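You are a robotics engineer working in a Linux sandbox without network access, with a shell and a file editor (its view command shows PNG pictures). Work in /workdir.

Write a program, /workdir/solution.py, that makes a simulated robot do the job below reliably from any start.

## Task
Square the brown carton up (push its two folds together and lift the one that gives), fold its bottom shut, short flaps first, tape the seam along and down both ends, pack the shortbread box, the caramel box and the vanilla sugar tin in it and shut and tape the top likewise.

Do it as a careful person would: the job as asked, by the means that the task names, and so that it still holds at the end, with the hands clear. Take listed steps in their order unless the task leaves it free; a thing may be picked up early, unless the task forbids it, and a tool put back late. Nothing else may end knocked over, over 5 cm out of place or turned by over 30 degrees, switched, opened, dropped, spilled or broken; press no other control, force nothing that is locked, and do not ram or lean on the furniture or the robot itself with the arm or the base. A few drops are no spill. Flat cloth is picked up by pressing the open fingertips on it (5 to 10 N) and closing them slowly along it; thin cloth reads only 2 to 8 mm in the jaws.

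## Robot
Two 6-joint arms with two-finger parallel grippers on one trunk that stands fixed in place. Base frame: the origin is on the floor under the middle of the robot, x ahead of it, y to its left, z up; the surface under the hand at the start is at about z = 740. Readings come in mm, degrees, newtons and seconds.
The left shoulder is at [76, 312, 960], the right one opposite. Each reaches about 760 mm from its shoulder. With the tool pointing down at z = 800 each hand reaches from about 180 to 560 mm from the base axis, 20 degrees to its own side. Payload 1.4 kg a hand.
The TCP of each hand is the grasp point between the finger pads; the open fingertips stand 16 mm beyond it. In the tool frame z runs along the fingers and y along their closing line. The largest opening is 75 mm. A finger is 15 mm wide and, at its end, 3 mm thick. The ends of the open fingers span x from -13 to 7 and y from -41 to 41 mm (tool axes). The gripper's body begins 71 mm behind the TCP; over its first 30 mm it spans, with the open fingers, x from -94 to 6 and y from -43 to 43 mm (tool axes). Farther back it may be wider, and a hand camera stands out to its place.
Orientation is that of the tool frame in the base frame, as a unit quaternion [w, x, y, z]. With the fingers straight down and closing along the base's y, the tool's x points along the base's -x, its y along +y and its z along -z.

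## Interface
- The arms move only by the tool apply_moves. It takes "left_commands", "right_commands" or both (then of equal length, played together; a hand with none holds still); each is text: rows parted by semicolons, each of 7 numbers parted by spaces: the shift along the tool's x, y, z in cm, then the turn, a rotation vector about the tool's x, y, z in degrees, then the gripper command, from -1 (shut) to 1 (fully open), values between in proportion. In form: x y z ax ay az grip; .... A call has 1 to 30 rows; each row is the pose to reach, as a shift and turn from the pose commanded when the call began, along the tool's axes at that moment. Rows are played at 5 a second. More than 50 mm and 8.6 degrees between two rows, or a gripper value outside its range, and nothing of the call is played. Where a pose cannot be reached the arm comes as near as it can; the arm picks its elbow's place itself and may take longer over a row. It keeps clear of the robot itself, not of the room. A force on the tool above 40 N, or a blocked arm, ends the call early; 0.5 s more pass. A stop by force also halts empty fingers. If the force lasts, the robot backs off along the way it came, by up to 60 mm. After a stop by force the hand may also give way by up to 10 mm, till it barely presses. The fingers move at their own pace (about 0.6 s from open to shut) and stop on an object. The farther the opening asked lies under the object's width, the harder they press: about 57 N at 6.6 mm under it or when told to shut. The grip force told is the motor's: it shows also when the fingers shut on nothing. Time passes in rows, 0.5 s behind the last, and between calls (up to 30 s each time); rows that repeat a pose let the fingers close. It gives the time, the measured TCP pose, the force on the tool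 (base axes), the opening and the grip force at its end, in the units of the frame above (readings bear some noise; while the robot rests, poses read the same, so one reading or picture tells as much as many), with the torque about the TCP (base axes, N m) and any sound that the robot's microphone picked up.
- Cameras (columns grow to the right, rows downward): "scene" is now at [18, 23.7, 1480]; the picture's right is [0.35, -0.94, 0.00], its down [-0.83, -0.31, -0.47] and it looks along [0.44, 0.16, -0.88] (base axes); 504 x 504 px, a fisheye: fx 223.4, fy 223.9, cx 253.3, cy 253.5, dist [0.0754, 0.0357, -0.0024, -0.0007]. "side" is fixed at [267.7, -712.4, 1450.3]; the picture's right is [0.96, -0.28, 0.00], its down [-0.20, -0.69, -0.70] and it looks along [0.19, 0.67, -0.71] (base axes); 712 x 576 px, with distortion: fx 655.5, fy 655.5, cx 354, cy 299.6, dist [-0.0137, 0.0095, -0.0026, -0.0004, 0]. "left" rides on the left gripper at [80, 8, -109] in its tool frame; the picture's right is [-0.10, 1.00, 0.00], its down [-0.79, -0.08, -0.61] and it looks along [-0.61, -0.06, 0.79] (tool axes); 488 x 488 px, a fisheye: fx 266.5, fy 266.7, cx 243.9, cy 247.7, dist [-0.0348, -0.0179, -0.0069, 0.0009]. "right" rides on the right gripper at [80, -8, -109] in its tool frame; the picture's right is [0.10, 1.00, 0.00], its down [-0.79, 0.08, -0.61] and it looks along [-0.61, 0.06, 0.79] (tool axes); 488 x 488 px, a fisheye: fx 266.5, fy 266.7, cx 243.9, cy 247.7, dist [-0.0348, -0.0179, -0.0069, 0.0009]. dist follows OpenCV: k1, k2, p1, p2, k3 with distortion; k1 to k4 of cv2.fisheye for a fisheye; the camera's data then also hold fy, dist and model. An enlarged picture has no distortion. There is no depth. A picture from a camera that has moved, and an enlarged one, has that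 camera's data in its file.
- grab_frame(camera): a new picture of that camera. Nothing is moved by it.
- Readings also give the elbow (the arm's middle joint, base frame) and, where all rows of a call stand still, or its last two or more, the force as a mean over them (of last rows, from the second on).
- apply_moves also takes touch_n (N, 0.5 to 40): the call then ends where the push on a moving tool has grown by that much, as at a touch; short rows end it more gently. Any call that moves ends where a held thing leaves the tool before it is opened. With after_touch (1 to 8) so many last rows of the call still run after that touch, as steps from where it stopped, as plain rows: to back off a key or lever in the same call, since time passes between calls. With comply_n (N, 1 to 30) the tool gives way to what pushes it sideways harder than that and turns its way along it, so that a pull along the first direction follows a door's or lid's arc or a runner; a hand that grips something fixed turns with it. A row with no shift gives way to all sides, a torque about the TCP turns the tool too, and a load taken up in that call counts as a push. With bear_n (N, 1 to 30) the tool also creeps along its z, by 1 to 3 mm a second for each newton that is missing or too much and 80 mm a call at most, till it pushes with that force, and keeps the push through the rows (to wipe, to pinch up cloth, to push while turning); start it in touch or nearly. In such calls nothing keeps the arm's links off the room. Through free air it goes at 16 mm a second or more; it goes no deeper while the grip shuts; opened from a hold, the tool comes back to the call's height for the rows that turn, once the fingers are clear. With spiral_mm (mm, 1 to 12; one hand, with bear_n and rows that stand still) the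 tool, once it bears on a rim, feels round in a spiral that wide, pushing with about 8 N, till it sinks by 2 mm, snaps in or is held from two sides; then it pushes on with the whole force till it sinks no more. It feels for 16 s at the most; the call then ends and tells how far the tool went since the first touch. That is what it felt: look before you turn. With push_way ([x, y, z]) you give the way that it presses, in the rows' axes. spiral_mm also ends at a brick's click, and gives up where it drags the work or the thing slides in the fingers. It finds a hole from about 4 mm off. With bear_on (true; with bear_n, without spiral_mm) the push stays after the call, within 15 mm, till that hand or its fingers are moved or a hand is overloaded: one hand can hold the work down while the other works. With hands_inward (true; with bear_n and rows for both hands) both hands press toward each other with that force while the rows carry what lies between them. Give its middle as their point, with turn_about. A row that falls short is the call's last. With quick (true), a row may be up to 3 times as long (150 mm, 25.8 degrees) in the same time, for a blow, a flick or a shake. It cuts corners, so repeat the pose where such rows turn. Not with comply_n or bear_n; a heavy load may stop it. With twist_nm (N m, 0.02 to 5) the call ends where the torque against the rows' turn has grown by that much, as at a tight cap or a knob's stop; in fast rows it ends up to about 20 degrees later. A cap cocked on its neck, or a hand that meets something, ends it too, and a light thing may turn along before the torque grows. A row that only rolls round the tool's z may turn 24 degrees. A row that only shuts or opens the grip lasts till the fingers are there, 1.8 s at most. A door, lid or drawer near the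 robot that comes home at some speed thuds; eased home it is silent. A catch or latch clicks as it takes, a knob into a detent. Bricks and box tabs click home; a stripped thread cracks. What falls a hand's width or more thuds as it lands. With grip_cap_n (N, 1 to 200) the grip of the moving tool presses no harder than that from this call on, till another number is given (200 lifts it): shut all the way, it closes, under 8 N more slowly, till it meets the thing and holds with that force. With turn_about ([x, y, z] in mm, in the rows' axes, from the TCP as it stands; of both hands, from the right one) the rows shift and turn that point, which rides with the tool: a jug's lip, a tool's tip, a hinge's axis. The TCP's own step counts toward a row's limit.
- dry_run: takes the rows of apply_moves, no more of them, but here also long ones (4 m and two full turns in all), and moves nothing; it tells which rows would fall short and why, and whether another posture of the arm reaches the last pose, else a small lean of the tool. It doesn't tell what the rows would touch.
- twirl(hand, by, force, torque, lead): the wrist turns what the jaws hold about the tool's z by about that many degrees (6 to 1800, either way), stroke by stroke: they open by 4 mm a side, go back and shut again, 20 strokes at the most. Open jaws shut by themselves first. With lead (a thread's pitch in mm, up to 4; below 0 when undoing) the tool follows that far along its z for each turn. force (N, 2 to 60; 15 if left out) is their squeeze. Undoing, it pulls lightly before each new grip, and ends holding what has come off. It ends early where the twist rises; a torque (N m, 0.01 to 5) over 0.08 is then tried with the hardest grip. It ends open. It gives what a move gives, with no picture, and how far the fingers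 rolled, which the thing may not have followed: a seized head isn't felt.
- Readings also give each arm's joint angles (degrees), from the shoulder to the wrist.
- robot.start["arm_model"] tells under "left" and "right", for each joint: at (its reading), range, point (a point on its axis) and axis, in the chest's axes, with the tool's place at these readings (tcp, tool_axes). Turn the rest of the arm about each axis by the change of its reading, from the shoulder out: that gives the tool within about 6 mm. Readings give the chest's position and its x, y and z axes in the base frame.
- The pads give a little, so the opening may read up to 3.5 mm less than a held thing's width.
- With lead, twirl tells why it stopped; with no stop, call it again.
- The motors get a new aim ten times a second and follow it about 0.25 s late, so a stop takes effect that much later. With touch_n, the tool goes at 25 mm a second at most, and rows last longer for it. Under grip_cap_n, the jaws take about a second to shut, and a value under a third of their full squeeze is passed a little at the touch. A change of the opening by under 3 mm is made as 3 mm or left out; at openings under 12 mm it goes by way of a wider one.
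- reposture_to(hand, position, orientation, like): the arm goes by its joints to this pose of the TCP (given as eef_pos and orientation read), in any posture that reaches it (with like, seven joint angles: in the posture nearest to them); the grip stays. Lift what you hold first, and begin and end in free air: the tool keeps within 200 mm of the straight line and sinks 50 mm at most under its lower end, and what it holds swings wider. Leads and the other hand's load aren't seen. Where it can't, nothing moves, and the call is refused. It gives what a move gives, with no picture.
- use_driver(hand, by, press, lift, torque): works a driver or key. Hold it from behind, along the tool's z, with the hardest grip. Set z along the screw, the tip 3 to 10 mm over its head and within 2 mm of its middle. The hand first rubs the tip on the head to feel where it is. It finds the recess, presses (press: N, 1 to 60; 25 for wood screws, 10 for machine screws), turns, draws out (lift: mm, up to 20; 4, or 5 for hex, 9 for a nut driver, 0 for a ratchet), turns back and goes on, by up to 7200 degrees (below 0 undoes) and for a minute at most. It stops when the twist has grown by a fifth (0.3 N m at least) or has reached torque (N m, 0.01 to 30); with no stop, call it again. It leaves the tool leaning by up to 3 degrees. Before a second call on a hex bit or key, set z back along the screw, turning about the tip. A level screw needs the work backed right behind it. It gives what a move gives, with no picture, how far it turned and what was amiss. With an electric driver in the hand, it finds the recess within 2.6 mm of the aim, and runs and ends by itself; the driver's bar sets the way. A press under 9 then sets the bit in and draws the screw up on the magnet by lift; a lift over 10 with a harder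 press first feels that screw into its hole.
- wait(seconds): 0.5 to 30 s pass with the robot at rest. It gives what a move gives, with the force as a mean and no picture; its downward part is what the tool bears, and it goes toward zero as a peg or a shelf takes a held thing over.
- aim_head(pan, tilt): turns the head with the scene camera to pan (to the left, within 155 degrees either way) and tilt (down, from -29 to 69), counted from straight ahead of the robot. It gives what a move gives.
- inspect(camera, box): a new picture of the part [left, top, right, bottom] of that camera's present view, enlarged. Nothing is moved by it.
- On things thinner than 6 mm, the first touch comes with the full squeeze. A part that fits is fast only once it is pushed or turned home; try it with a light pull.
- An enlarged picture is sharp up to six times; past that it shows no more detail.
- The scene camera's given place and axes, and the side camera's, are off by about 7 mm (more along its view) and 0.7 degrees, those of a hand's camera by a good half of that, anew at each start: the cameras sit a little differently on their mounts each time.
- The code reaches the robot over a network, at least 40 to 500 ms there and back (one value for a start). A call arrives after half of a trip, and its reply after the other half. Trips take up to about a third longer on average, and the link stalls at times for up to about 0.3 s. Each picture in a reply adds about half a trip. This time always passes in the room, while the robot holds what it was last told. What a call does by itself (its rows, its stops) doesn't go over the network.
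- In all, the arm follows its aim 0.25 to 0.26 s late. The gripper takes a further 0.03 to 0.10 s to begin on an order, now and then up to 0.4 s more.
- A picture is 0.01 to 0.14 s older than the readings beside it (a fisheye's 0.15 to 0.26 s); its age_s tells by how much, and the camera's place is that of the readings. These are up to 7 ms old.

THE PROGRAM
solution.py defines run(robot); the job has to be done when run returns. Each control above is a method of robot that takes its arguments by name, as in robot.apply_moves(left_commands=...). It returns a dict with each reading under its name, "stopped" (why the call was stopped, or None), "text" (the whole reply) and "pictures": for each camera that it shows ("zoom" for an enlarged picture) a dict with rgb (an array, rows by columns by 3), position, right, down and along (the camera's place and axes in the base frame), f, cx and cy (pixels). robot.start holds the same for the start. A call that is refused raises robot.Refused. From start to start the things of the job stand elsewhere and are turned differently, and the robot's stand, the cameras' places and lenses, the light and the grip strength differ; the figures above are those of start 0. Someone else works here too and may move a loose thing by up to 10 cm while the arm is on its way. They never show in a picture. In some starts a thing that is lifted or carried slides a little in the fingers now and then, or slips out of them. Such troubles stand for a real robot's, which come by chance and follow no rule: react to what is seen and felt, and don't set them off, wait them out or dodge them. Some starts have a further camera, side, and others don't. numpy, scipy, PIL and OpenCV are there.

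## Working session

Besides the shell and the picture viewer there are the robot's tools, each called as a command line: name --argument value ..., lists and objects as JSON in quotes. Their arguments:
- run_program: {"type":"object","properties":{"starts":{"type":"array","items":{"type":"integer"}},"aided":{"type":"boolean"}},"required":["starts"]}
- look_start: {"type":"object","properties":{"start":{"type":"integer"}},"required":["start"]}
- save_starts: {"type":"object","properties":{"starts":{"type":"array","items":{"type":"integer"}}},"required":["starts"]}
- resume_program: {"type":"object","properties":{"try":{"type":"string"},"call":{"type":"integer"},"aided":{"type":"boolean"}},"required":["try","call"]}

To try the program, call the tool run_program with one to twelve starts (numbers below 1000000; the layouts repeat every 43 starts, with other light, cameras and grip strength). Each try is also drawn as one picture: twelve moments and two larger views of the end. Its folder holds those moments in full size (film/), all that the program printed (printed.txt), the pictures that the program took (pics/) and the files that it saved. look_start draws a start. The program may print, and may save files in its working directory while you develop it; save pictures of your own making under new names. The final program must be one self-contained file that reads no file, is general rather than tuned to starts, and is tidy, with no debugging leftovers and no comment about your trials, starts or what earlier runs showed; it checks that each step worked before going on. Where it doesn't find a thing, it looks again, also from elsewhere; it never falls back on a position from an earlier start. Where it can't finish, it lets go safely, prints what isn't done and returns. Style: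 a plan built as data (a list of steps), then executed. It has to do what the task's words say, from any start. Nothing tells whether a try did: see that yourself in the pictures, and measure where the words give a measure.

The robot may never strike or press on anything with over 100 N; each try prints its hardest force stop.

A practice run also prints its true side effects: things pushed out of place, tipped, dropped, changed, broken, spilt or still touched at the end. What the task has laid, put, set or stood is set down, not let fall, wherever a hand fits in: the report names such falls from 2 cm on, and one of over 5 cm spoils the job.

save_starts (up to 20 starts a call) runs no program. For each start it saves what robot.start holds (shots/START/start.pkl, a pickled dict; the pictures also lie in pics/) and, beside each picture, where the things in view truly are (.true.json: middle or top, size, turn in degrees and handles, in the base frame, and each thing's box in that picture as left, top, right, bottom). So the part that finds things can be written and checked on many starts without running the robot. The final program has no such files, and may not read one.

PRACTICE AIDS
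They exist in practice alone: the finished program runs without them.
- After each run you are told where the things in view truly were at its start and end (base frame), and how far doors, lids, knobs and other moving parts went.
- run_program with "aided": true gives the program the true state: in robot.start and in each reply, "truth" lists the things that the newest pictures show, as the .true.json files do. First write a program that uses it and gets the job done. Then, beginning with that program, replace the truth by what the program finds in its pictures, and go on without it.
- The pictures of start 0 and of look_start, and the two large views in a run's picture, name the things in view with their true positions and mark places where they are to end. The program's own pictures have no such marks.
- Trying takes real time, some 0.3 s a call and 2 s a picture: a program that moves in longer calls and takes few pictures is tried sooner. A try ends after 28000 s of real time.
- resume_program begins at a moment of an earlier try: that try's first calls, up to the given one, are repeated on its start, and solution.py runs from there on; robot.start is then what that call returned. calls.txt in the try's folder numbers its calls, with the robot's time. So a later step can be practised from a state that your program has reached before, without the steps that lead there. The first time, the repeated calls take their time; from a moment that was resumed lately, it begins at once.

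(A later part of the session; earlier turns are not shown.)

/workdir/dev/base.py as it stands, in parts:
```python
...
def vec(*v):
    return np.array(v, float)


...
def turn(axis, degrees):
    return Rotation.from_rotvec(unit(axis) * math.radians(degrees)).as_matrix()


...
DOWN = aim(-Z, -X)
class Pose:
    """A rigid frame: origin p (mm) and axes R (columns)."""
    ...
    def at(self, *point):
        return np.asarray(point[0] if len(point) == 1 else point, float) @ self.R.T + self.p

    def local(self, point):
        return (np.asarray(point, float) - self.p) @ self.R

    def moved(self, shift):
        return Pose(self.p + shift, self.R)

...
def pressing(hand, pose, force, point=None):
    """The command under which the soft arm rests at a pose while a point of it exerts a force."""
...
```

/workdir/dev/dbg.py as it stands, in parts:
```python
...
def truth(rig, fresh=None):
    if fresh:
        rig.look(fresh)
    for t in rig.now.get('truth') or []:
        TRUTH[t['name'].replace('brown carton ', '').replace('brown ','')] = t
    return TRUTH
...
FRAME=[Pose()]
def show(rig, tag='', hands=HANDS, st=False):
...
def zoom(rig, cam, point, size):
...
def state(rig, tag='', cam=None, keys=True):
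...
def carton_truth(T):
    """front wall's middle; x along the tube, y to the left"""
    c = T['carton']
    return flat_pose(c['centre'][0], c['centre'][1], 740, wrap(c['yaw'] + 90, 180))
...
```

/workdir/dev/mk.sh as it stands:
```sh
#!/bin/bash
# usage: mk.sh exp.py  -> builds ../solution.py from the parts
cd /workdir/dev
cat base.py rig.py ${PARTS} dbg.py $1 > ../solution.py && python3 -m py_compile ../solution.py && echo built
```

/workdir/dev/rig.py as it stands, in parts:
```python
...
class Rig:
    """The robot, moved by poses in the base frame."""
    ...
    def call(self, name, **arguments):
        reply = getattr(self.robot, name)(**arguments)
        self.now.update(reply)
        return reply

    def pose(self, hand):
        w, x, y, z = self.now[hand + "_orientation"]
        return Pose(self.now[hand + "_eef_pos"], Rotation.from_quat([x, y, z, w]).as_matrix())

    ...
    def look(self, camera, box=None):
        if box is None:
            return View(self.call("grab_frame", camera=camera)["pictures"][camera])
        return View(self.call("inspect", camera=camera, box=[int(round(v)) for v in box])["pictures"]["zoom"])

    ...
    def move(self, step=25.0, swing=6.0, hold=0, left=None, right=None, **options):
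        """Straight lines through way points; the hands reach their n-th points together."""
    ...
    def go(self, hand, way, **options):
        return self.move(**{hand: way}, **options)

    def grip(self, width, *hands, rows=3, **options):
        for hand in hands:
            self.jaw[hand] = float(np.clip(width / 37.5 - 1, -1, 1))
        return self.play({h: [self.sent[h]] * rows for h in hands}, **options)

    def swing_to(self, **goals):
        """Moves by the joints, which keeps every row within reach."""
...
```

run_program --starts '[0]'

```text
start 0: the program crashed; ended at 0 s after 0 calls; force stops 0; side effects: none; picture: runs/010_start0/film.png
truly, at the start (base frame, mm): brown carton middle [430.0, -99.0, 742.0], turned -92.0 degrees; shortbread box middle [607.0, 149.0, 769.0], turned 58.0 degrees; brown carton inside top [385.0, -97.0, 818.0], turned -92.0 degrees; caramel box middle [517.0, 203.0, 766.0], turned 62.0 degrees; vanilla sugar tin middle [431.0, 266.0, 768.0], turned 66.0 degrees; brown carton front bottom flap middle [341.0, -95.0, 742.0], turned to 0.0 degrees (shut 90.0, open 0.0); brown carton left bottom flap middle [346.0, -60.0, 748.0], turned to 0.0 degrees (shut 90.0, open 0.0); brown carton back bottom flap middle [334.0, -245.0, 751.0], turned to 0.0 degrees (shut 90.0, open 0.0); brown carton left wall middle [431.0, -64.0, 748.0], turned to 2.0 degrees (shut 90.0, open 0.0); brown carton right bottom flap middle [337.0, -280.0, 744.0], turned to -0.0 degrees (shut 90.0, open 0.0); brown carton back wall middle [423.0, -249.0, 751.0], turned to 178.0 degrees (shut 90.0, open 0.0); brown carton right wall middle [421.0, -284.0, 744.0], turned to 2.0 degrees (shut 90.0, open 0.0); brown carton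 left top flap middle [516.0, -67.0, 748.0], turned to 0.0 degrees (shut 90.0, open 0.0); brown carton front top flap middle [518.0, -103.0, 742.0], turned to 0.0 degrees (shut 90.0, open 0.0); brown carton back top flap middle [512.0, -252.0, 751.0], turned to 0.0 degrees (shut 90.0, open 0.0); brown carton right top flap middle [506.0, -287.0, 744.0], turned to -0.0 degrees (shut 90.0, open 0.0)
truly, at the end (base frame, mm): brown carton middle [430.0, -99.0, 742.0], turned -92.0 degrees; shortbread box middle [607.0, 149.0, 769.0], turned 58.0 degrees; brown carton inside top [385.0, -97.0, 818.0], turned -92.0 degrees; caramel box middle [517.0, 203.0, 766.0], turned 62.0 degrees; vanilla sugar tin middle [431.0, 266.0, 768.0], turned 66.0 degrees; brown carton front bottom flap middle [341.0, -95.0, 742.0], turned to 0.0 degrees (shut 90.0, open 0.0); brown carton left bottom flap middle [346.0, -60.0, 748.0], turned to 0.0 degrees (shut 90.0, open 0.0); brown carton back bottom flap middle [334.0, -245.0, 751.0], turned to 0.0 degrees (shut 90.0, open 0.0); brown carton left wall middle [431.0, -64.0, 748.0], turned to 2.0 degrees (shut 90.0, open 0.0); brown carton right bottom flap middle [337.0, -280.0, 744.0], turned to -0.0 degrees (shut 90.0, open 0.0); brown carton back wall middle [423.0, -249.0, 751.0], turned to 178.0 degrees (shut 90.0, open 0.0); brown carton right wall middle [421.0, -284.0, 744.0], turned to 2.0 degrees (shut 90.0, open 0.0); brown carton left top flap middle [516.0, -67.0, 748.0], turned to 0.0 degrees (shut 90.0, open 0.0); brown carton front top flap middle [518.0, -103.0, 742.0], turned to 0.0 degrees (shut 90.0, open 0.0); brown carton back top flap middle [512.0, -252.0, 751.0], turned to 0.0 degrees (shut 90.0, open 0.0);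 brown carton right top flap middle [506.0, -287.0, 744.0], turned to -0.0 degrees (shut 90.0, open 0.0)
truly, parts that move: brown carton front bottom flap turns from 90 (shut) to 0 (open) degrees: 0 at the start, 0 to 0 on the way, 0 at the end; brown carton left bottom flap turns from 90 (shut) to 0 (open) degrees: 0 at the start, 0 to 0 on the way, 0 at the end; brown carton back bottom flap turns from 90 (shut) to 0 (open) degrees: 0 at the start, 0 to 0 on the way, 0 at the end; brown carton left wall turns from 90 (shut) to 0 (open) degrees: 2 at the start, 2 to 2 on the way, 2 at the end; brown carton right bottom flap turns from 90 (shut) to 0 (open) degrees: -0 at the start, -0 to -0 on the way, -0 at the end; brown carton back wall turns from 90 (shut) to 0 (open) degrees: 178 at the start, 178 to 178 on the way, 178 at the end; brown carton right wall turns from 90 (shut) to 0 (open) degrees: 2 at the start, 2 to 2 on the way, 2 at the end; brown carton left top flap turns from 90 (shut) to 0 (open) degrees: 0 at the start, 0 to 0 on the way, 0 at the end
Traceback (most recent call last):
  File "solution.py", line 377, in run
    C = carton_truth(T); FRAME[0]=C
  File "solution.py", line 367, in carton_truth
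    c = T['carton']
        ~^^^^^^^^^^
KeyError: 'carton'
```

run_program --starts '[0]' --aided true

```text
start 0: the program ran to its end; ended at 27 s after 20 calls; force stops 0; side effects: none; picture: runs/011_start0/film.png
truly, at the start (base frame, mm): brown carton middle [430.0, -99.0, 742.0], turned -92.0 degrees; shortbread box middle [607.0, 149.0, 769.0], turned 58.0 degrees; brown carton inside top [385.0, -97.0, 818.0], turned -92.0 degrees; caramel box middle [517.0, 203.0, 766.0], turned 62.0 degrees; vanilla sugar tin middle [431.0, 266.0, 768.0], turned 66.0 degrees; brown carton front bottom flap middle [341.0, -95.0, 742.0], turned to 0.0 degrees (shut 90.0, open 0.0); brown carton left bottom flap middle [346.0, -60.0, 748.0], turned to 0.0 degrees (shut 90.0, open 0.0); brown carton back bottom flap middle [334.0, -245.0, 751.0], turned to 0.0 degrees (shut 90.0, open 0.0); brown carton left wall middle [431.0, -64.0, 748.0], turned to 2.0 degrees (shut 90.0, open 0.0); brown carton right bottom flap middle [337.0, -280.0, 744.0], turned to -0.0 degrees (shut 90.0, open 0.0); brown carton back wall middle [423.0, -249.0, 751.0], turned to 178.0 degrees (shut 90.0, open 0.0); brown carton right wall middle [421.0, -284.0, 744.0], turned to 2.0 degrees (shut 90.0, open 0.0); brown carton left top flap middle [516.0, -67.0, 748.0], turned to 0.0 degrees (shut 90.0, open 0.0); brown carton front top flap middle [518.0, -103.0, 742.0], turned to 0.0 degrees (shut 90.0, open 0.0); brown carton back top flap middle [512.0, -252.0, 751.0], turned to 0.0 degrees (shut 90.0, open 0.0); brown carton right top flap middle [506.0, -287.0, 744.0], turned to -0.0 degrees (shut 90.0, open 0.0)
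truly, at the end (base frame, mm): brown carton middle [430.0, -99.0, 742.0], turned -92.0 degrees; shortbread box middle [607.0, 149.0, 769.0], turned 58.0 degrees; brown carton inside top [385.0, -97.0, 818.0], turned -92.0 degrees; caramel box middle [517.0, 203.0, 766.0], turned 62.0 degrees; vanilla sugar tin middle [431.0, 266.0, 768.0], turned 66.0 degrees; brown carton left wall middle [431.0, -64.0, 748.0], turned to 2.0 degrees (shut 90.0, open 0.0); brown carton right wall middle [421.0, -284.0, 744.0], turned to 2.0 degrees (shut 90.0, open 0.0); brown carton left bottom flap middle [346.0, -60.0, 748.0], turned to 0.0 degrees (shut 90.0, open 0.0); brown carton right bottom flap middle [337.0, -280.0, 744.0], turned to -0.0 degrees (shut 90.0, open 0.0); brown carton back wall middle [423.0, -249.0, 751.0], turned to 178.0 degrees (shut 90.0, open 0.0); brown carton left top flap middle [516.0, -67.0, 748.0], turned to 0.0 degrees (shut 90.0, open 0.0); brown carton right top flap middle [506.0, -287.0, 744.0], turned to -0.0 degrees (shut 90.0, open 0.0); brown carton back bottom flap middle [334.0, -245.0, 751.0], turned to 0.0 degrees (shut 90.0, open 0.0); brown carton front bottom flap middle [341.0, -95.0, 742.0], turned to 0.0 degrees (shut 90.0, open 0.0); brown carton back top flap middle [512.0, -252.0, 751.0], turned to 0.0 degrees (shut 90.0, open 0.0); brown carton front top flap middle [518.0, -103.0, 742.0], turned to 0.0 degrees (shut 90.0, open 0.0)
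truly, parts that move: brown carton front bottom flap turns from 90 (shut) to 0 (open) degrees: 0 at the start, 0 to 0 on the way, 0 at the end; brown carton left bottom flap turns from 90 (shut) to 0 (open) degrees: 0 at the start, 0 to 0 on the way, 0 at the end; brown carton back bottom flap turns from 90 (shut) to 0 (open) degrees: 0 at the start, 0 to 0 on the way, 0 at the end; brown carton left wall turns from 90 (shut) to 0 (open) degrees: 2 at the start, 2 to 2 on the way, 2 at the end; brown carton right bottom flap turns from 90 (shut) to 0 (open) degrees: -0 at the start, -0 to -0 on the way, -0 at the end; brown carton back wall turns from 90 (shut) to 0 (open) degrees: 178 at the start, 178 to 178 on the way, 178 at the end; brown carton right wall turns from 90 (shut) to 0 (open) degrees: 2 at the start, 2 to 2 on the way, 2 at the end; brown carton left top flap turns from 90 (shut) to 0 (open) degrees: 0 at the start, 0 to 0 on the way, 0 at the end
62.791978675696896
27.539588312150613
38.1138076561478
48.17079446080692
```

```bash
cd /workdir/dev; ./sheet.py last : 4 480
```

```text
/workdir/runs/011_start0 8 (1920, 960)
```

View /tmp/a.png

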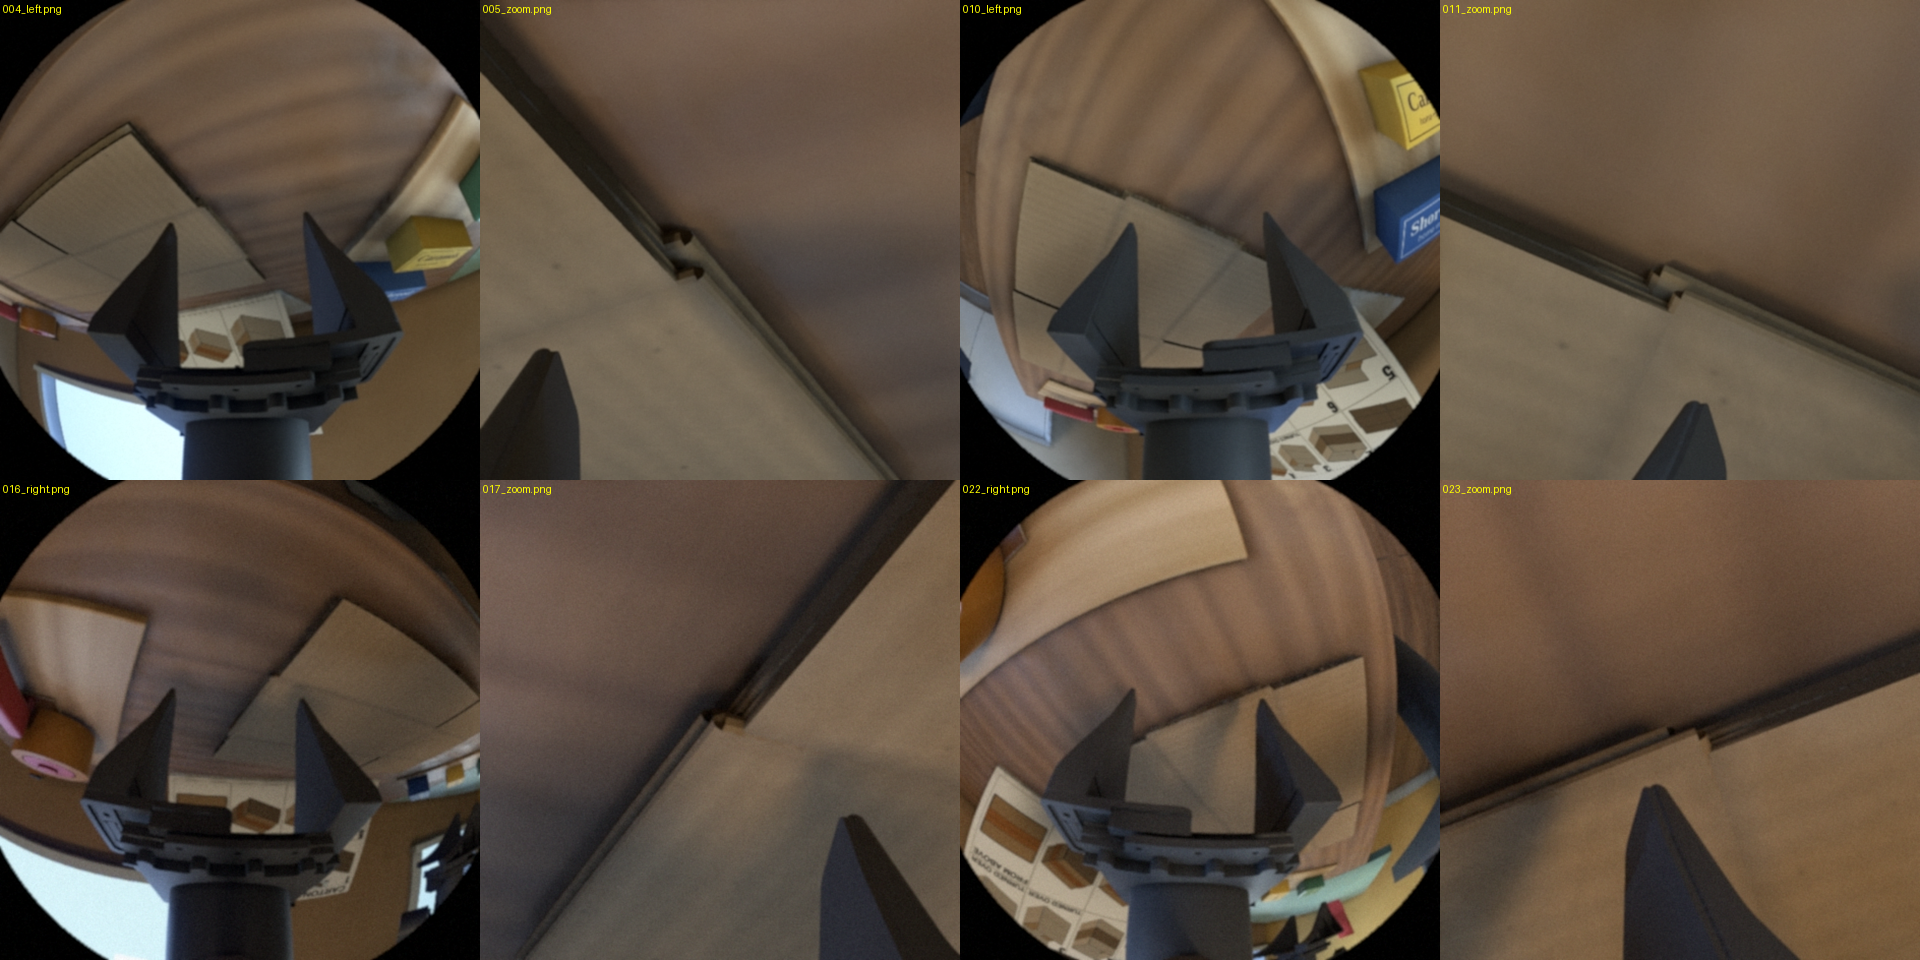

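```bash
cd /workdir/dev; cat > e.py <<'EOF'
def run(robot):
    rig = Rig(robot); rig.cams = robot.start['pictures']
    T = truth(rig)
    C = carton_truth(T); FRAME[0]=C
    def tip(y, z, lean, x=0):
        R = C.R @ turn(X, lean) @ DOWN
        return Pose(C.at(x, y, z) - 16 * R[:, 2], R)
    rig.call('aim_head', pan=-10, tilt=58); rig.look('scene')
    rig.grip(0,'left','right',rows=1)
    first=True
    for L,Rr,dl,dr in ((0,0,-1,-1),(-25,0,-1,-1),(-40,0,-1,-1),(-25,40,-1,4),(-25,40,-1,7),(-10,10,-1,-1),(-40,45,0,0),(0,30,-1,-1)):
        C = carton_truth(truth(rig)); FRAME[0]=C
        if first: rig.swing_to(left=tip(128,130,L), right=tip(-278,130,Rr)); first=False
        rig.move(left=tip(128,25,L), right=tip(-278,25,Rr))
        zs={}
        for h,y,l in (('left',128,L),('right',-278,Rr)):
            rig.go(h,tip(y,-15,l),step=4,touch_n=4)
            zs[h]=C.local(rig.pose(h).at(0,0,16))[2]
        zl,zr=zs['left']+dl,zs['right']+dr
        if dr>0: rig.go('right',tip(-278,zr+10,Rr)); rig.go('right',tip(-278,zr-2,Rr))
        e=C.R[:,1]
        out=[]
        for f in (0,5,12,20,28):
            rig.move(left=pressing('left',tip(107,zl,L),-f*e), right=pressing('right',tip(-260,zr+(10 if f>5 else 0),Rr),f*e),step=6,swing=2,hold=2)
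            a=truth(rig)['left wall']['now']; out.append(a)
            if a>8: break
        print(L,Rr,dl,dr,out); show(rig,'',st=True)
        if a>8: break
        rig.move(left=tip(107,zl,L), right=tip(-260,zr,Rr),step=10,swing=3)
        rig.move(left=tip(128,zl+4,L), right=tip(-278,zr+4,Rr),step=6)
    zoom(rig,'scene',C.at(0,-70,50),480)
EOF
./mk.sh e.py
```

```text
built
```

run_program --starts '[0]' --aided true

```text
start 0: the program ran to its end; ended at 119 s after 58 calls; force stops 0; side effects: parcel is still touched; parcel right is still touched; parcel back is still touched; picture: runs/012_start0/film.png
truly, at the start (base frame, mm): brown carton middle [430.0, -99.0, 742.0], turned -92.0 degrees; shortbread box middle [607.0, 149.0, 769.0], turned 58.0 degrees; brown carton inside top [385.0, -97.0, 818.0], turned -92.0 degrees; caramel box middle [517.0, 203.0, 766.0], turned 62.0 degrees; vanilla sugar tin middle [431.0, 266.0, 768.0], turned 66.0 degrees; brown carton front bottom flap middle [341.0, -95.0, 742.0], turned to 0.0 degrees (shut 90.0, open 0.0); brown carton left bottom flap middle [346.0, -60.0, 748.0], turned to 0.0 degrees (shut 90.0, open 0.0); brown carton back bottom flap middle [334.0, -245.0, 751.0], turned to 0.0 degrees (shut 90.0, open 0.0); brown carton left wall middle [431.0, -64.0, 748.0], turned to 2.0 degrees (shut 90.0, open 0.0); brown carton right bottom flap middle [337.0, -280.0, 744.0], turned to -0.0 degrees (shut 90.0, open 0.0); brown carton back wall middle [423.0, -249.0, 751.0], turned to 178.0 degrees (shut 90.0, open 0.0); brown carton right wall middle [421.0, -284.0, 744.0], turned to 2.0 degrees (shut 90.0, open 0.0); brown carton left top flap middle [516.0, -67.0, 748.0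], turned to 0.0 degrees (shut 90.0, open 0.0); brown carton front top flap middle [518.0, -103.0, 742.0], turned to 0.0 degrees (shut 90.0, open 0.0); brown carton back top flap middle [512.0, -252.0, 751.0], turned to 0.0 degrees (shut 90.0, open 0.0); brown carton right top flap middle [506.0, -287.0, 744.0], turned to -0.0 degrees (shut 90.0, open 0.0)
truly, at the end (base frame, mm): brown carton middle [432.0, -98.0, 742.0], turned -95.0 degrees; shortbread box middle [607.0, 149.0, 769.0], turned 58.0 degrees; brown carton inside top [387.0, -95.0, 818.0], turned -95.0 degrees; caramel box middle [517.0, 203.0, 766.0], turned 62.0 degrees; vanilla sugar tin middle [431.0, 266.0, 768.0], turned 66.0 degrees; brown carton left wall middle [435.0, -62.0, 757.0], turned to 8.5 degrees (shut 90.0, open 0.0); brown carton right wall middle [417.0, -282.0, 753.0], turned to 8.5 degrees (shut 90.0, open 0.0); brown carton left top flap middle [519.0, -69.0, 757.0], turned to 0.0 degrees (shut 90.0, open 0.0); brown carton left bottom flap middle [350.0, -56.0, 757.0], turned to 0.0 degrees (shut 90.0, open 0.0); brown carton right top flap middle [502.0, -289.0, 753.0], turned to -0.0 degrees (shut 90.0, open 0.0); brown carton back wall middle [420.0, -246.0, 768.0], turned to 171.5 degrees (shut 90.0, open 0.0); brown carton right bottom flap middle [333.0, -275.0, 753.0], turned to -0.0 degrees (shut 90.0, open 0.0); brown carton front top flap middle [520.0, -105.0, 742.0], turned to 0.1 degrees (shut 90.0, open 0.0); brown carton front bottom flap middle [343.0, -91.0, 742.0], turned to 0.0 degrees (shut 90.0, open 0.0); brown carton back top flap middle [509.0, -253.0, 768.0], turned to 0.1 degrees (shut 90.0, open 0.0); brown carton back bottom flap middle [332.0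, -239.0, 768.0], turned to 0.1 degrees (shut 90.0, open 0.0)
truly, parts that move: brown carton front bottom flap turns from 90 (shut) to 0 (open) degrees: 0 at the start, 0 to 0 on the way, 0 at the end; brown carton left bottom flap turns from 90 (shut) to 0 (open) degrees: 0 at the start, 0 to 0 on the way, 0 at the end; brown carton back bottom flap turns from 90 (shut) to 0 (open) degrees: 0 at the start, 0 to 0.1 on the way, 0.1 at the end; brown carton left wall turns from 90 (shut) to 0 (open) degrees: 2 at the start, 2 to 8.5 on the way, 8.5 at the end; brown carton right bottom flap turns from 90 (shut) to 0 (open) degrees: -0 at the start, -0 to -0 on the way, -0 at the end; brown carton back wall turns from 90 (shut) to 0 (open) degrees: 178 at the start, 171.5 to 178 on the way, 171.5 at the end; brown carton right wall turns from 90 (shut) to 0 (open) degrees: 2 at the start, 2 to 8.5 on the way, 8.5 at the end; brown carton left top flap turns from 90 (shut) to 0 (open) degrees: 0 at the start, 0 to 0 on the way, 0 at the end
0 0 -1 -1 [2.0, 2.0, 2.0, 2.1, 2.0]
        L(-11 105 4) d(0 0 0) F(-2 0 -0) R(-0 -265 9) d(0 0 0) F(-0 -1 0) STOP:12 (left hand): the arm was blocked (hand on something outsi <> c(-4 -4 2) y-92 t0 lw=2 
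-25 0 -1 -1 [2.0, 2.0, 2.0, 2.0, 5.3]
        L(-1 98 9) d(18 120 -73) F(-2 28 1) dr(26 3 10) R(1 -252 8) d(22 -123 -22) F(1 -27 1) dr(-27 -6 1) <> c(1 1 2) y-94 t0 lw=5 
-40 0 -1 -1 [2.0, 2.0, 2.0, 5.0, 5.7]
        L(-3 99 10) d(23 91 -63) F(-0 26 -0) dr(20 2 11) R(-0 -254 10) d(20 -124 -21) F(2 -28 1) dr(-27 -6 2) <> c(0 -1 2) y-94 t0 lw=6 
-25 40 -1 4 [2.0, 2.0, 2.0, 2.0, 2.0]
        L(-1 98 7) d(17 119 -74) F(-1 26 -0) dr(26 3 10) R(-2 -251 17) d(17 -92 -51) F(-0 -27 -0) dr(-22 -13 6) <> c(1 -1 6) y-95 t2 lw=2 
-25 40 -1 7 [2.0, 2.0, 5.2, 6.7, 8.5]
        L(1 97 8) d(18 118 -74) F(2 25 1) dr(26 3 10) R(-3 -251 24) d(16 -92 -47) F(-1 -26 2) dr(-22 -12 5) <> c(0 -1 2) y-95 t0 lw=8
```

```bash
cd /workdir/dev; cat >> dbg.py <<'EOF'
def enc(o):
    if isinstance(o, Pose): return 'Pose(%r,%r)' % (o.p.tolist(), o.R.tolist())
    if isinstance(o, np.ndarray): return 'np.array(%r)' % (o.tolist(),)
    if isinstance(o, dict): return '{' + ','.join('%s:%s' % (enc(k), enc(v)) for k, v in o.items()) + '}'
    if isinstance(o, list): return '[' + ','.join(map(enc, o)) + ']'
    if isinstance(o, tuple): return '(' + ''.join(enc(v) + ',' for v in o) + ')'
    if isinstance(o, (np.floating, np.integer, np.bool_)): return repr(o.item())
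    if o is None or isinstance(o, (int, float, str, bool)): return repr(o)
    return 'None'
CALLS=[0]
_call=Rig.call
def _counted(self,name,**a):
    r=_call(self,name,**a); CALLS[0]+=1; return r
Rig.call=_counted
def ck(rig, name, W=None):
    cams={k:{a:(b if a!='rgb' else None) for a,b in v.items()} for k,v in rig.cams.items()}
    with open('ck_%s.txt' % name, 'w') as f:
        f.write(enc(dict(calls=CALLS[0], sent=rig.sent, jaw=rig.jaw, frame=FRAME[0], cams=cams, W=W)))
    print('ck', name, CALLS[0])
def boot(robot):
    rig = Rig(robot); W = {}
    if 'RESUME' in globals():
        CALLS[0]=RESUME['calls']; rig.sent=RESUME['sent']; rig.jaw=RESUME['jaw']; FRAME[0]=RESUME['frame']; rig.cams=RESUME['cams']; W=RESUME['W'] or {}
        if 'side' in rig.cams: rig.cams['side']['rgb']=np.zeros((576,712,3),np.uint8)
    else:
        rig.cams = robot.start['pictures']
    return rig, W
EOF
cat > mk.sh <<'EOF'
#!/bin/bash
# usage: mk.sh exp.py [run checkpoint] -> builds ../solution.py from the parts
cd /workdir/dev
cat base.py rig.py $(cat parts.txt 2>/dev/null) dbg.py > ../solution.py
if [ -n "$2" ]; then d=$(ls -d /workdir/runs/$(printf %03d $2)_*); f=$(find $d -name ck_$3.txt | head -1); echo "RESUME = $(cat $f)" >> ../solution.py; echo "try $(basename $d) call $(grep -o "^{'calls':[0-9]*" $f | cut -d: -f2)"; fi
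cat $1 >> ../solution.py && python3 -m py_compile ../solution.py && echo built
EOF
cat > e.py <<'EOF'
def run(robot):
    rig,W=boot(robot)
    T = truth(rig)
    C = carton_truth(T); FRAME[0]=C
    def tip(y, z, lean, x=0):
        R = C.R @ turn(X, lean) @ DOWN
        return Pose(C.at(x, y, z) - 16 * R[:, 2], R)
    rig.call('aim_head', pan=-10, tilt=58); rig.look('scene')
    rig.grip(0,'left','right',rows=1)
    L,Rr=-35,0
    rig.swing_to(left=tip(128,130,L), right=tip(-278,130,Rr))
    rig.move(left=tip(128,25,L), right=tip(-278,25,Rr))
    zs={}
    for h,y,l in (('left',128,L),('right',-278,Rr)):
        rig.go(h,tip(y,-15,l),step=4,touch_n=4)
        zs[h]=C.local(rig.pose(h).at(0,0,16))[2]
    zl,zr=zs['left']-1,zs['right']-1
    e=C.R[:,1]
    for f,a,l in ((0,0,0),(5,0,0),(15,4,0),(26,8,0),(26,12,0),(15,18,3),(6,28,10),(3,45,20),(2,60,28),(1,75,35),(0,90,40)):
        r=152
        y=-110-r*math.cos(math.radians(a)); z=zr+(r-12*a/90)*math.sin(math.radians(a))
        rig.move(left=pressing('left',tip(107+a/10,zl,L),-f*e), right=pressing('right',tip(y,z,l),f*e),step=6,swing=2,hold=1); show(rig,'%d/%d'%(f,a),['right'],st=True)
    zoom(rig,'scene',C.at(0,-70,50),480)
    ck(rig,'sq',dict(zl=zl,zr=zr))
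    rig.go('right',rig.sent['right'].moved(C.R@vec(0,-60,0)),step=6); state(rig,'free')
    rig.call('wait',seconds=10); state(rig,'10s')
    zoom(rig,'scene',C.at(0,-70,50),480)
EOF
./mk.sh e.py
```

```text
built
```

run_program --starts '[0]' --aided true

```text
start 0: the program ran to its end; ended at 50 s after 23 calls; force stops 0; side effects: parcel right is still touched; parcel left is still touched; picture: runs/013_start0/film.png
truly, at the start (base frame, mm): brown carton middle [430.0, -99.0, 742.0], turned -92.0 degrees; shortbread box middle [607.0, 149.0, 769.0], turned 58.0 degrees; brown carton inside top [385.0, -97.0, 818.0], turned -92.0 degrees; caramel box middle [517.0, 203.0, 766.0], turned 62.0 degrees; vanilla sugar tin middle [431.0, 266.0, 768.0], turned 66.0 degrees; brown carton front bottom flap middle [341.0, -95.0, 742.0], turned to 0.0 degrees (shut 90.0, open 0.0); brown carton left bottom flap middle [346.0, -60.0, 748.0], turned to 0.0 degrees (shut 90.0, open 0.0); brown carton back bottom flap middle [334.0, -245.0, 751.0], turned to 0.0 degrees (shut 90.0, open 0.0); brown carton left wall middle [431.0, -64.0, 748.0], turned to 2.0 degrees (shut 90.0, open 0.0); brown carton right bottom flap middle [337.0, -280.0, 744.0], turned to -0.0 degrees (shut 90.0, open 0.0); brown carton back wall middle [423.0, -249.0, 751.0], turned to 178.0 degrees (shut 90.0, open 0.0); brown carton right wall middle [421.0, -284.0, 744.0], turned to 2.0 degrees (shut 90.0, open 0.0); brown carton left top flap middle [516.0, -67.0, 748.0], turned to 0.0 degrees (shut 90.0, open 0.0); brown carton front top flap middle [518.0, -103.0, 742.0], turned to 0.0 degrees (shut 90.0, open 0.0); brown carton back top flap middle [512.0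, -252.0, 751.0], turned to 0.0 degrees (shut 90.0, open 0.0); brown carton right top flap middle [506.0, -287.0, 744.0], turned to -0.0 degrees (shut 90.0, open 0.0)
truly, at the end (base frame, mm): brown carton middle [426.0, -93.0, 774.0], turned -93.0 degrees; shortbread box middle [607.0, 149.0, 769.0], turned 58.0 degrees; brown carton inside top [383.0, -68.0, 847.0], turned -93.0 degrees; caramel box middle [517.0, 203.0, 766.0], turned 62.0 degrees; vanilla sugar tin middle [431.0, 266.0, 768.0], turned 66.0 degrees; brown carton right wall middle [418.0, -244.0, 866.0], turned to 36.1 degrees (shut 90.0, open 0.0); brown carton left wall middle [429.0, -31.0, 805.0], turned to 36.1 degrees (shut 90.0, open 0.0); brown carton right top flap middle [503.0, -248.0, 866.0], turned to 0.0 degrees (shut 90.0, open 0.0); brown carton back wall middle [421.0, -182.0, 897.0], turned to 143.9 degrees (shut 90.0, open 0.0); brown carton right bottom flap middle [333.0, -239.0, 866.0], turned to -0.0 degrees (shut 90.0, open 0.0); brown carton left top flap middle [514.0, -35.0, 805.0], turned to 0.0 degrees (shut 90.0, open 0.0); brown carton left bottom flap middle [344.0, -26.0, 805.0], turned to 0.0 degrees (shut 90.0, open 0.0); brown carton back top flap middle [510.0, -187.0, 897.0], turned to 0.0 degrees (shut 90.0, open 0.0); brown carton back bottom flap middle [332.0, -177.0, 897.0], turned to 0.0 degrees (shut 90.0, open 0.0); brown carton front top flap middle [515.0, -98.0, 774.0], turned to 0.0 degrees (shut 90.0, open 0.0); brown carton front bottom flap middle [337.0, -88.0, 774.0], turned to 0.0 degrees (shut 90.0, open 0.0)
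truly, parts that move: brown carton front bottom flap turns from 90 (shut) to 0 (open) degrees: 0 at the start, 0 to 0 on the way, 0 at the end; brown carton left bottom flap turns from 90 (shut) to 0 (open) degrees: 0 at the start, 0 to 0 on the way, 0 at the end; brown carton back bottom flap turns from 90 (shut) to 0 (open) degrees: 0 at the start, 0 to 0 on the way, 0 at the end; brown carton left wall turns from 90 (shut) to 0 (open) degrees: 2 at the start, 2 to 60.3 on the way, 36.1 at the end; brown carton right bottom flap turns from 90 (shut) to 0 (open) degrees: -0 at the start, -0 to -0 on the way, -0 at the end; brown carton back wall turns from 90 (shut) to 0 (open) degrees: 178 at the start, 119.7 to 178 on the way, 143.9 at the end; brown carton right wall turns from 90 (shut) to 0 (open) degrees: 2 at the start, 2 to 60.3 on the way, 36.1 at the end; brown carton left top flap turns from 90 (shut) to 0 (open) degrees: 0 at the start, 0 to 0 on the way, 0 at the end
0/0     R(2 -268 -0) d(2 -6 1) F(-0 -1 1) <> c(0 -1 2) y-93 t0 lw=2 
5/0     R(2 -263 -0) d(4 -26 1) F(1 -5 1) dr(-5 -1 -0) <> c(0 -3 2) y-93 t0 lw=2 
15/4    R(-0 -259 6) d(10 -71 -8) F(0 -14 -0) dr(-15 -3 1) <> c(-1 -2 4) y-93 t1 lw=2 
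26/8    R(1 -253 21) d(22 -116 -17) F(0 -25 3) dr(-25 -6 1) <> c(-1 -2 2) y-93 t0 lw=10 
26/12   R(1 -250 33) d(21 -116 -14) F(-0 -24 2) dr(-25 -6 1) <> c(-1 -2 2) y-93 t0 lw=15 
15/18   R(-1 -251 45) d(9 -69 -8) F(1 -13 2) dr(-16 -3 1) <> c(-1 -2 2) y-93 t0 lw=20 
6/28    R(-3 -244 65) d(1 -29 -7) F(-1 -6 0) dr(-7 -0 1) <> c(-2 -2 2) y-94 t0 lw=28 
3/45    R(-1 -221 98) d(1 -17 -7) F(-0 -4 0) dr(-4 -0 0) <> c(-2 1 3) y-93 t1 lw=42 
2/60    R(-1 -190 121) d(-0 -13 -5) F(-1 -3 0) dr(-2 -0 0) <> c(-4 -0 2) y-93 t0 lw=58 
1/75    R(-1 -154 132) d(-0 -8 -5) F(1 -1 2) dr(-2 0 -0) <> c(-4 1 17) y-93 t7 lw=60 
0/90    R(1 -121 136) d(1 -11 -3) F(-1 -2 1) dr(-2 -0 -0) <> c(-4 7 40) y-93 t20 lw=50 
ck sq 20
 <free> c(-4 6 34) y-93 t17 lw=36 
 <10s> c(-4 6 34) y-93 t17 lw=36
```

```bash
cd /workdir/dev; ./sheet.py last -2: 2 500; ls /workdir/runs/013*
```

```text
/workdir/runs/013_start0 2 (1000, 500)
calls.txt
ck_sq.txt
film
film.png
pics
printed.txt
solution.py
```

View /tmp/a.png

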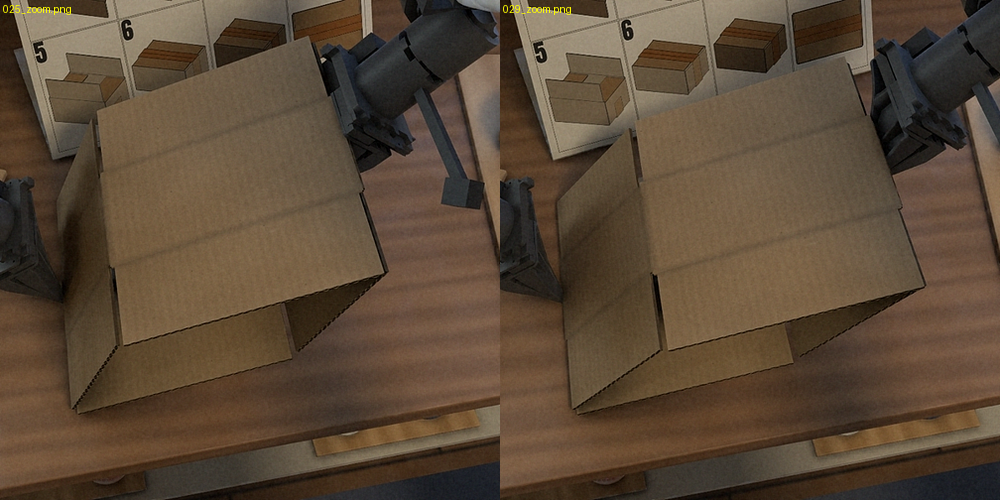

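```bash
cd /workdir/dev; cat > e.py <<'EOF'
def run(robot):
    rig,W=boot(robot)
    T = truth(rig)
    C = carton_truth(T); FRAME[0]=C
    def tip(y, z, lean, x=0):
        R = C.R @ turn(X, lean) @ DOWN
        return Pose(C.at(x, y, z) - 16 * R[:, 2], R)
    rig.call('aim_head', pan=-10, tilt=58); rig.look('scene')
    rig.grip(0,'left','right',rows=1)
    L,Rr=-35,0
    rig.swing_to(left=tip(128,130,L), right=tip(-278,130,Rr))
    rig.move(left=tip(128,25,L), right=tip(-278,25,Rr))
    zs={}
    for h,y,l in (('left',128,L),('right',-278,Rr)):
        rig.go(h,tip(y,-15,l),step=4,touch_n=4)
        zs[h]=C.local(rig.pose(h).at(0,0,16))[2]
    zl,zr=zs['left']-1,zs['right']-1
    e=C.R[:,1]
    for f,a,l in ((0,0,0),(5,0,0),(15,4,0),(26,8,0),(20,15,0),(8,28,0),(4,45,0),(3,60,-3),(3,75,-6),(2,85,-9),(2,95,-10)):
        r=152
        y=-113-r*math.cos(math.radians(a))+3*(a==0); z=zr+(r-22*a/90)*math.sin(math.radians(a))
        rig.move(left=pressing('left',tip(107+a/15,zl,L),-f*e), right=pressing('right',tip(y,z,l),f*e),step=8,swing=2.5,hold=0)
        if a>10: show(rig,'%d/%d'%(f,a),['right'],st=True)
    rig.go('right',[tip(-170,zr+135,0),tip(-200,zr+135,0),tip(-200,zr+190,0)],step=10); state(rig,'free')
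    ck(rig,'sq',dict(zl=zl,zr=zr))
    a0=truth(rig)['left wall']['now']
    def top(a,dz=0): return tip(-80-150*math.cos(math.radians(a)),zr+150*math.sin(math.radians(a))+3+dz,0)
    rig.go('right',[top(a0,40),top(a0,0)],step=10)
    for a in (a0,80,92):
        rig.go('right',pressing('right',top(a),vec(0,0,-5)+1.5*e*(a>a0)),step=6); show(rig,'%d'%a,['right'],st=True)
    rig.go('left',[tip(135,40,L),tip(220,130,L)])
    for a in (100,110,118):
        rig.go('right',pressing('right',top(a),vec(0,0,-5)),step=6); show(rig,'%d'%a,['right'],st=True)
    rig.go('right',[pressing('right',top(a),vec(0,0,-3)) for a in (108,100,93)]+[top(93,30)],step=6); state(rig,'free')
    rig.call('wait',seconds=20); state(rig,'20s')
    zoom(rig,'scene',C.at(0,-70,50),480)
    ck(rig,'sq2',dict(zl=zl,zr=zr))
EOF
./mk.sh e.py
```

```text
built
```

run_program --starts '[0]' --aided true

```text
start 0: the program ran to its end; ended at 78 s after 31 calls; force stops 0; side effects: none; picture: runs/014_start0/film.png
truly, at the start (base frame, mm): brown carton middle [430.0, -99.0, 742.0], turned -92.0 degrees; shortbread box middle [607.0, 149.0, 769.0], turned 58.0 degrees; brown carton inside top [385.0, -97.0, 818.0], turned -92.0 degrees; caramel box middle [517.0, 203.0, 766.0], turned 62.0 degrees; vanilla sugar tin middle [431.0, 266.0, 768.0], turned 66.0 degrees; brown carton front bottom flap middle [341.0, -95.0, 742.0], turned to 0.0 degrees (shut 90.0, open 0.0); brown carton left bottom flap middle [346.0, -60.0, 748.0], turned to 0.0 degrees (shut 90.0, open 0.0); brown carton back bottom flap middle [334.0, -245.0, 751.0], turned to 0.0 degrees (shut 90.0, open 0.0); brown carton left wall middle [431.0, -64.0, 748.0], turned to 2.0 degrees (shut 90.0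, open 0.0); brown carton right bottom flap middle [337.0, -280.0, 744.0], turned to -0.0 degrees (shut 90.0, open 0.0); brown carton back wall middle [423.0, -249.0, 751.0], turned to 178.0 degrees (shut 90.0, open 0.0); brown carton right wall middle [421.0, -284.0, 744.0], turned to 2.0 degrees (shut 90.0, open 0.0); brown carton left top flap middle [516.0, -67.0, 748.0], turned to 0.0 degrees (shut 90.0, open 0.0); brown carton front top flap middle [518.0, -103.0, 742.0], turned to 0.0 degrees (shut 90.0, open 0.0); brown carton back top flap middle [512.0, -252.0, 751.0], turned to 0.0 degrees (shut 90.0, open 0.0); brown carton right top flap middle [506.0, -287.0, 744.0], turned to -0.0 degrees (shut 90.0, open 0.0)
truly, at the end (base frame, mm): brown carton middle [429.0, -98.0, 742.0], turned -93.0 degrees; shortbread box middle [607.0, 149.0, 769.0], turned 58.0 degrees; brown carton inside top [384.0, -96.0, 818.0], turned -93.0 degrees; caramel box middle [517.0, 203.0, 766.0], turned 62.0 degrees; vanilla sugar tin middle [431.0, 266.0, 768.0], turned 66.0 degrees; brown carton back wall middle [422.0, -225.0, 826.0], turned to 147.7 degrees (shut 90.0, open 0.0); brown carton back top flap middle [511.0, -229.0, 826.0], turned to 0.0 degrees (shut 90.0, open 0.0); brown carton back bottom flap middle [334.0, -220.0, 826.0], turned to 0.0 degrees (shut 90.0, open 0.0); sweets board middle [517.0, 203.0, 744.0], turned 62.0 degrees; brown carton right wall middle [420.0, -273.0, 782.0], turned to 32.3 degrees (shut 90.0, open 0.0); brown carton left wall middle [431.0, -51.0, 785.0], turned to 32.3 degrees (shut 90.0, open 0.0); brown carton right top flap middle [505.0, -277.0, 782.0], turned to -0.0 degrees (shut 90.0, open 0.0); brown carton right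 bottom flap middle [335.0, -268.0, 782.0], turned to -0.0 degrees (shut 90.0, open 0.0); brown carton left top flap middle [516.0, -55.0, 785.0], turned to 0.0 degrees (shut 90.0, open 0.0); brown carton left bottom flap middle [346.0, -46.0, 785.0], turned to 0.0 degrees (shut 90.0, open 0.0); brown carton front top flap middle [518.0, -103.0, 742.0], turned to 0.0 degrees (shut 90.0, open 0.0)
truly, parts that move: brown carton front bottom flap turns from 90 (shut) to 0 (open) degrees: 0 at the start, 0 to 0.1 on the way, 0.1 at the end; brown carton left bottom flap turns from 90 (shut) to 0 (open) degrees: 0 at the start, 0 to 0 on the way, 0 at the end; brown carton back bottom flap turns from 90 (shut) to 0 (open) degrees: 0 at the start, 0 to 0 on the way, 0 at the end; brown carton left wall turns from 90 (shut) to 0 (open) degrees: 2 at the start, 2 to 98.9 on the way, 32.3 at the end; brown carton right bottom flap turns from 90 (shut) to 0 (open) degrees: -0 at the start, -0 to -0 on the way, -0 at the end; brown carton back wall turns from 90 (shut) to 0 (open) degrees: 178 at the start, 81.1 to 178 on the way, 147.7 at the end; brown carton right wall turns from 90 (shut) to 0 (open) degrees: 2 at the start, 2 to 98.9 on the way, 32.3 at the end; brown carton left top flap turns from 90 (shut) to 0 (open) degrees: 0 at the start, 0 to 0 on the way, 0 at the end
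20/15   R(-2 -252 37) d(12 -89 -10) F(-1 -19 3) dr(-19 -3 1) <> c(-1 -2 2) y-93 t0 lw=16 
8/28    R(-2 -246 65) d(2 -38 -3) F(1 -8 1) dr(-7 -0 0) <> c(-1 -2 2) y-93 t0 lw=28 
4/45    R(-1 -223 96) d(-0 -22 -2) F(-2 -4 0) dr(-4 0 0) <> c(-2 -0 2) y-93 t0 lw=42 
3/60    R(0 -196 121) d(-1 -21 3) F(-1 -5 3) dr(-4 0 0) <> c(-2 1 2) y-93 t0 lw=56 
3/75    R(1 -160 139) d(-1 -23 12) F(-3 -5 5) dr(-4 -0 -0) <> c(-2 1 2) y-93 t0 lw=72 
2/85    R(1 -132 142) d(-1 -16 13) F(-3 -3 4) dr(-3 -0 0) <> c(-2 1 3) y-93 t1 lw=84 
2/95    R(-1 -98 132) d(-2 -9 6) F(-3 -3 1) dr(-2 0 0) <> c(-2 1 3) y-93 t1 lw=99 
 <free> c(-1 1 2) y-93 t0 lw=39 
ck sq 19
38      R(-2 -201 88) d(-0 -3 3) F(-3 -0 0) <> c(-1 1 2) y-93 t0 lw=33 
80      R(-0 -102 137) d(-1 -3 -1) F(-1 -1 -0) <> c(-1 1 2) y-93 t0 lw=32 
92      R(1 -70 141) d(-0 -3 1) F(-1 -0 1) <> c(-1 1 2) y-93 t0 lw=32 
100     R(-0 -56 138) d(-1 -1 1) F(-0 0 -1) <> c(-1 1 2) y-93 t0 lw=32 
110     R(-1 -32 131) d(-1 -2 1) F(-2 -2 -0) <> c(-1 1 2) y-93 t0 lw=32 
118     R(-1 -13 122) d(-1 -2 2) F(-1 -0 0) <> c(-1 1 2) y-93 t0 lw=32 
 <free> c(-1 1 2) y-93 t0 lw=32 
 <20s> c(-1 1 2) y-93 t0 lw=32 
ck sq2 31
```

```bash
cd /workdir/dev; cat > e.py <<'EOF'
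def run(robot):
    rig,W=boot(robot); C=FRAME[0]; zl,zr=W['zl'],W['zr']; e=C.R[:,1]
    def tip(y, z, lean, x=0):
        R = C.R @ turn(X, lean) @ DOWN
        return Pose(C.at(x, y, z) - 16 * R[:, 2], R)
    rig.look('scene')
    rig.grip(50,'right',rows=1)
    def cr(a,dy=0,dz=0,f=0,v=0):
        # corner between the tips
        y=-111-150*math.cos(math.radians(a)); z=zr+150*math.sin(math.radians(a))+5
        return pressing('right',tip(y+23+dy,z-10+dz,25),f*e-v*Z)
    rig.go('right',[cr(39,-40,50),cr(39,-25,0),cr(39)],step=10); show(rig,'in',['right'],st=True)
    for a,f,v in ((55,2,1),(70,2,2),(85,1.5,4),(92,1,5)):
        rig.go('right',cr(a,f=f,v=v),step=8); show(rig,'%d'%a,['right'],st=True)
    rig.go('left',[tip(135,40,-35),tip(260,160,-35)]); state(rig,'left off')
    ck(rig,'held',W)
    for amax,t in ((120,0),(120,15),(140,0)):
        rig.go('right',[cr(a,f=1,v=4) for a in range(100,amax+1,10)],step=8); show(rig,'%d'%amax,['right'],st=True)
        if t: rig.call('wait',seconds=t)
        # let the top go, the outer finger follows the wall back
        out=[]
        for a in (110,100,90,80,70,60):
            rig.go('right',cr(a,dz=14),step=8); out.append(truth(rig)['left wall']['now'])
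        print(out)
        rig.go('right',[cr(a,f=1,v=3) for a in (70,80,90)],step=8); state(rig,'again')
    zoom(rig,'scene',C.at(0,-70,50),480)
EOF
./mk.sh e.py 14 sq
```

```text
try 014_start0 call 19
built
```

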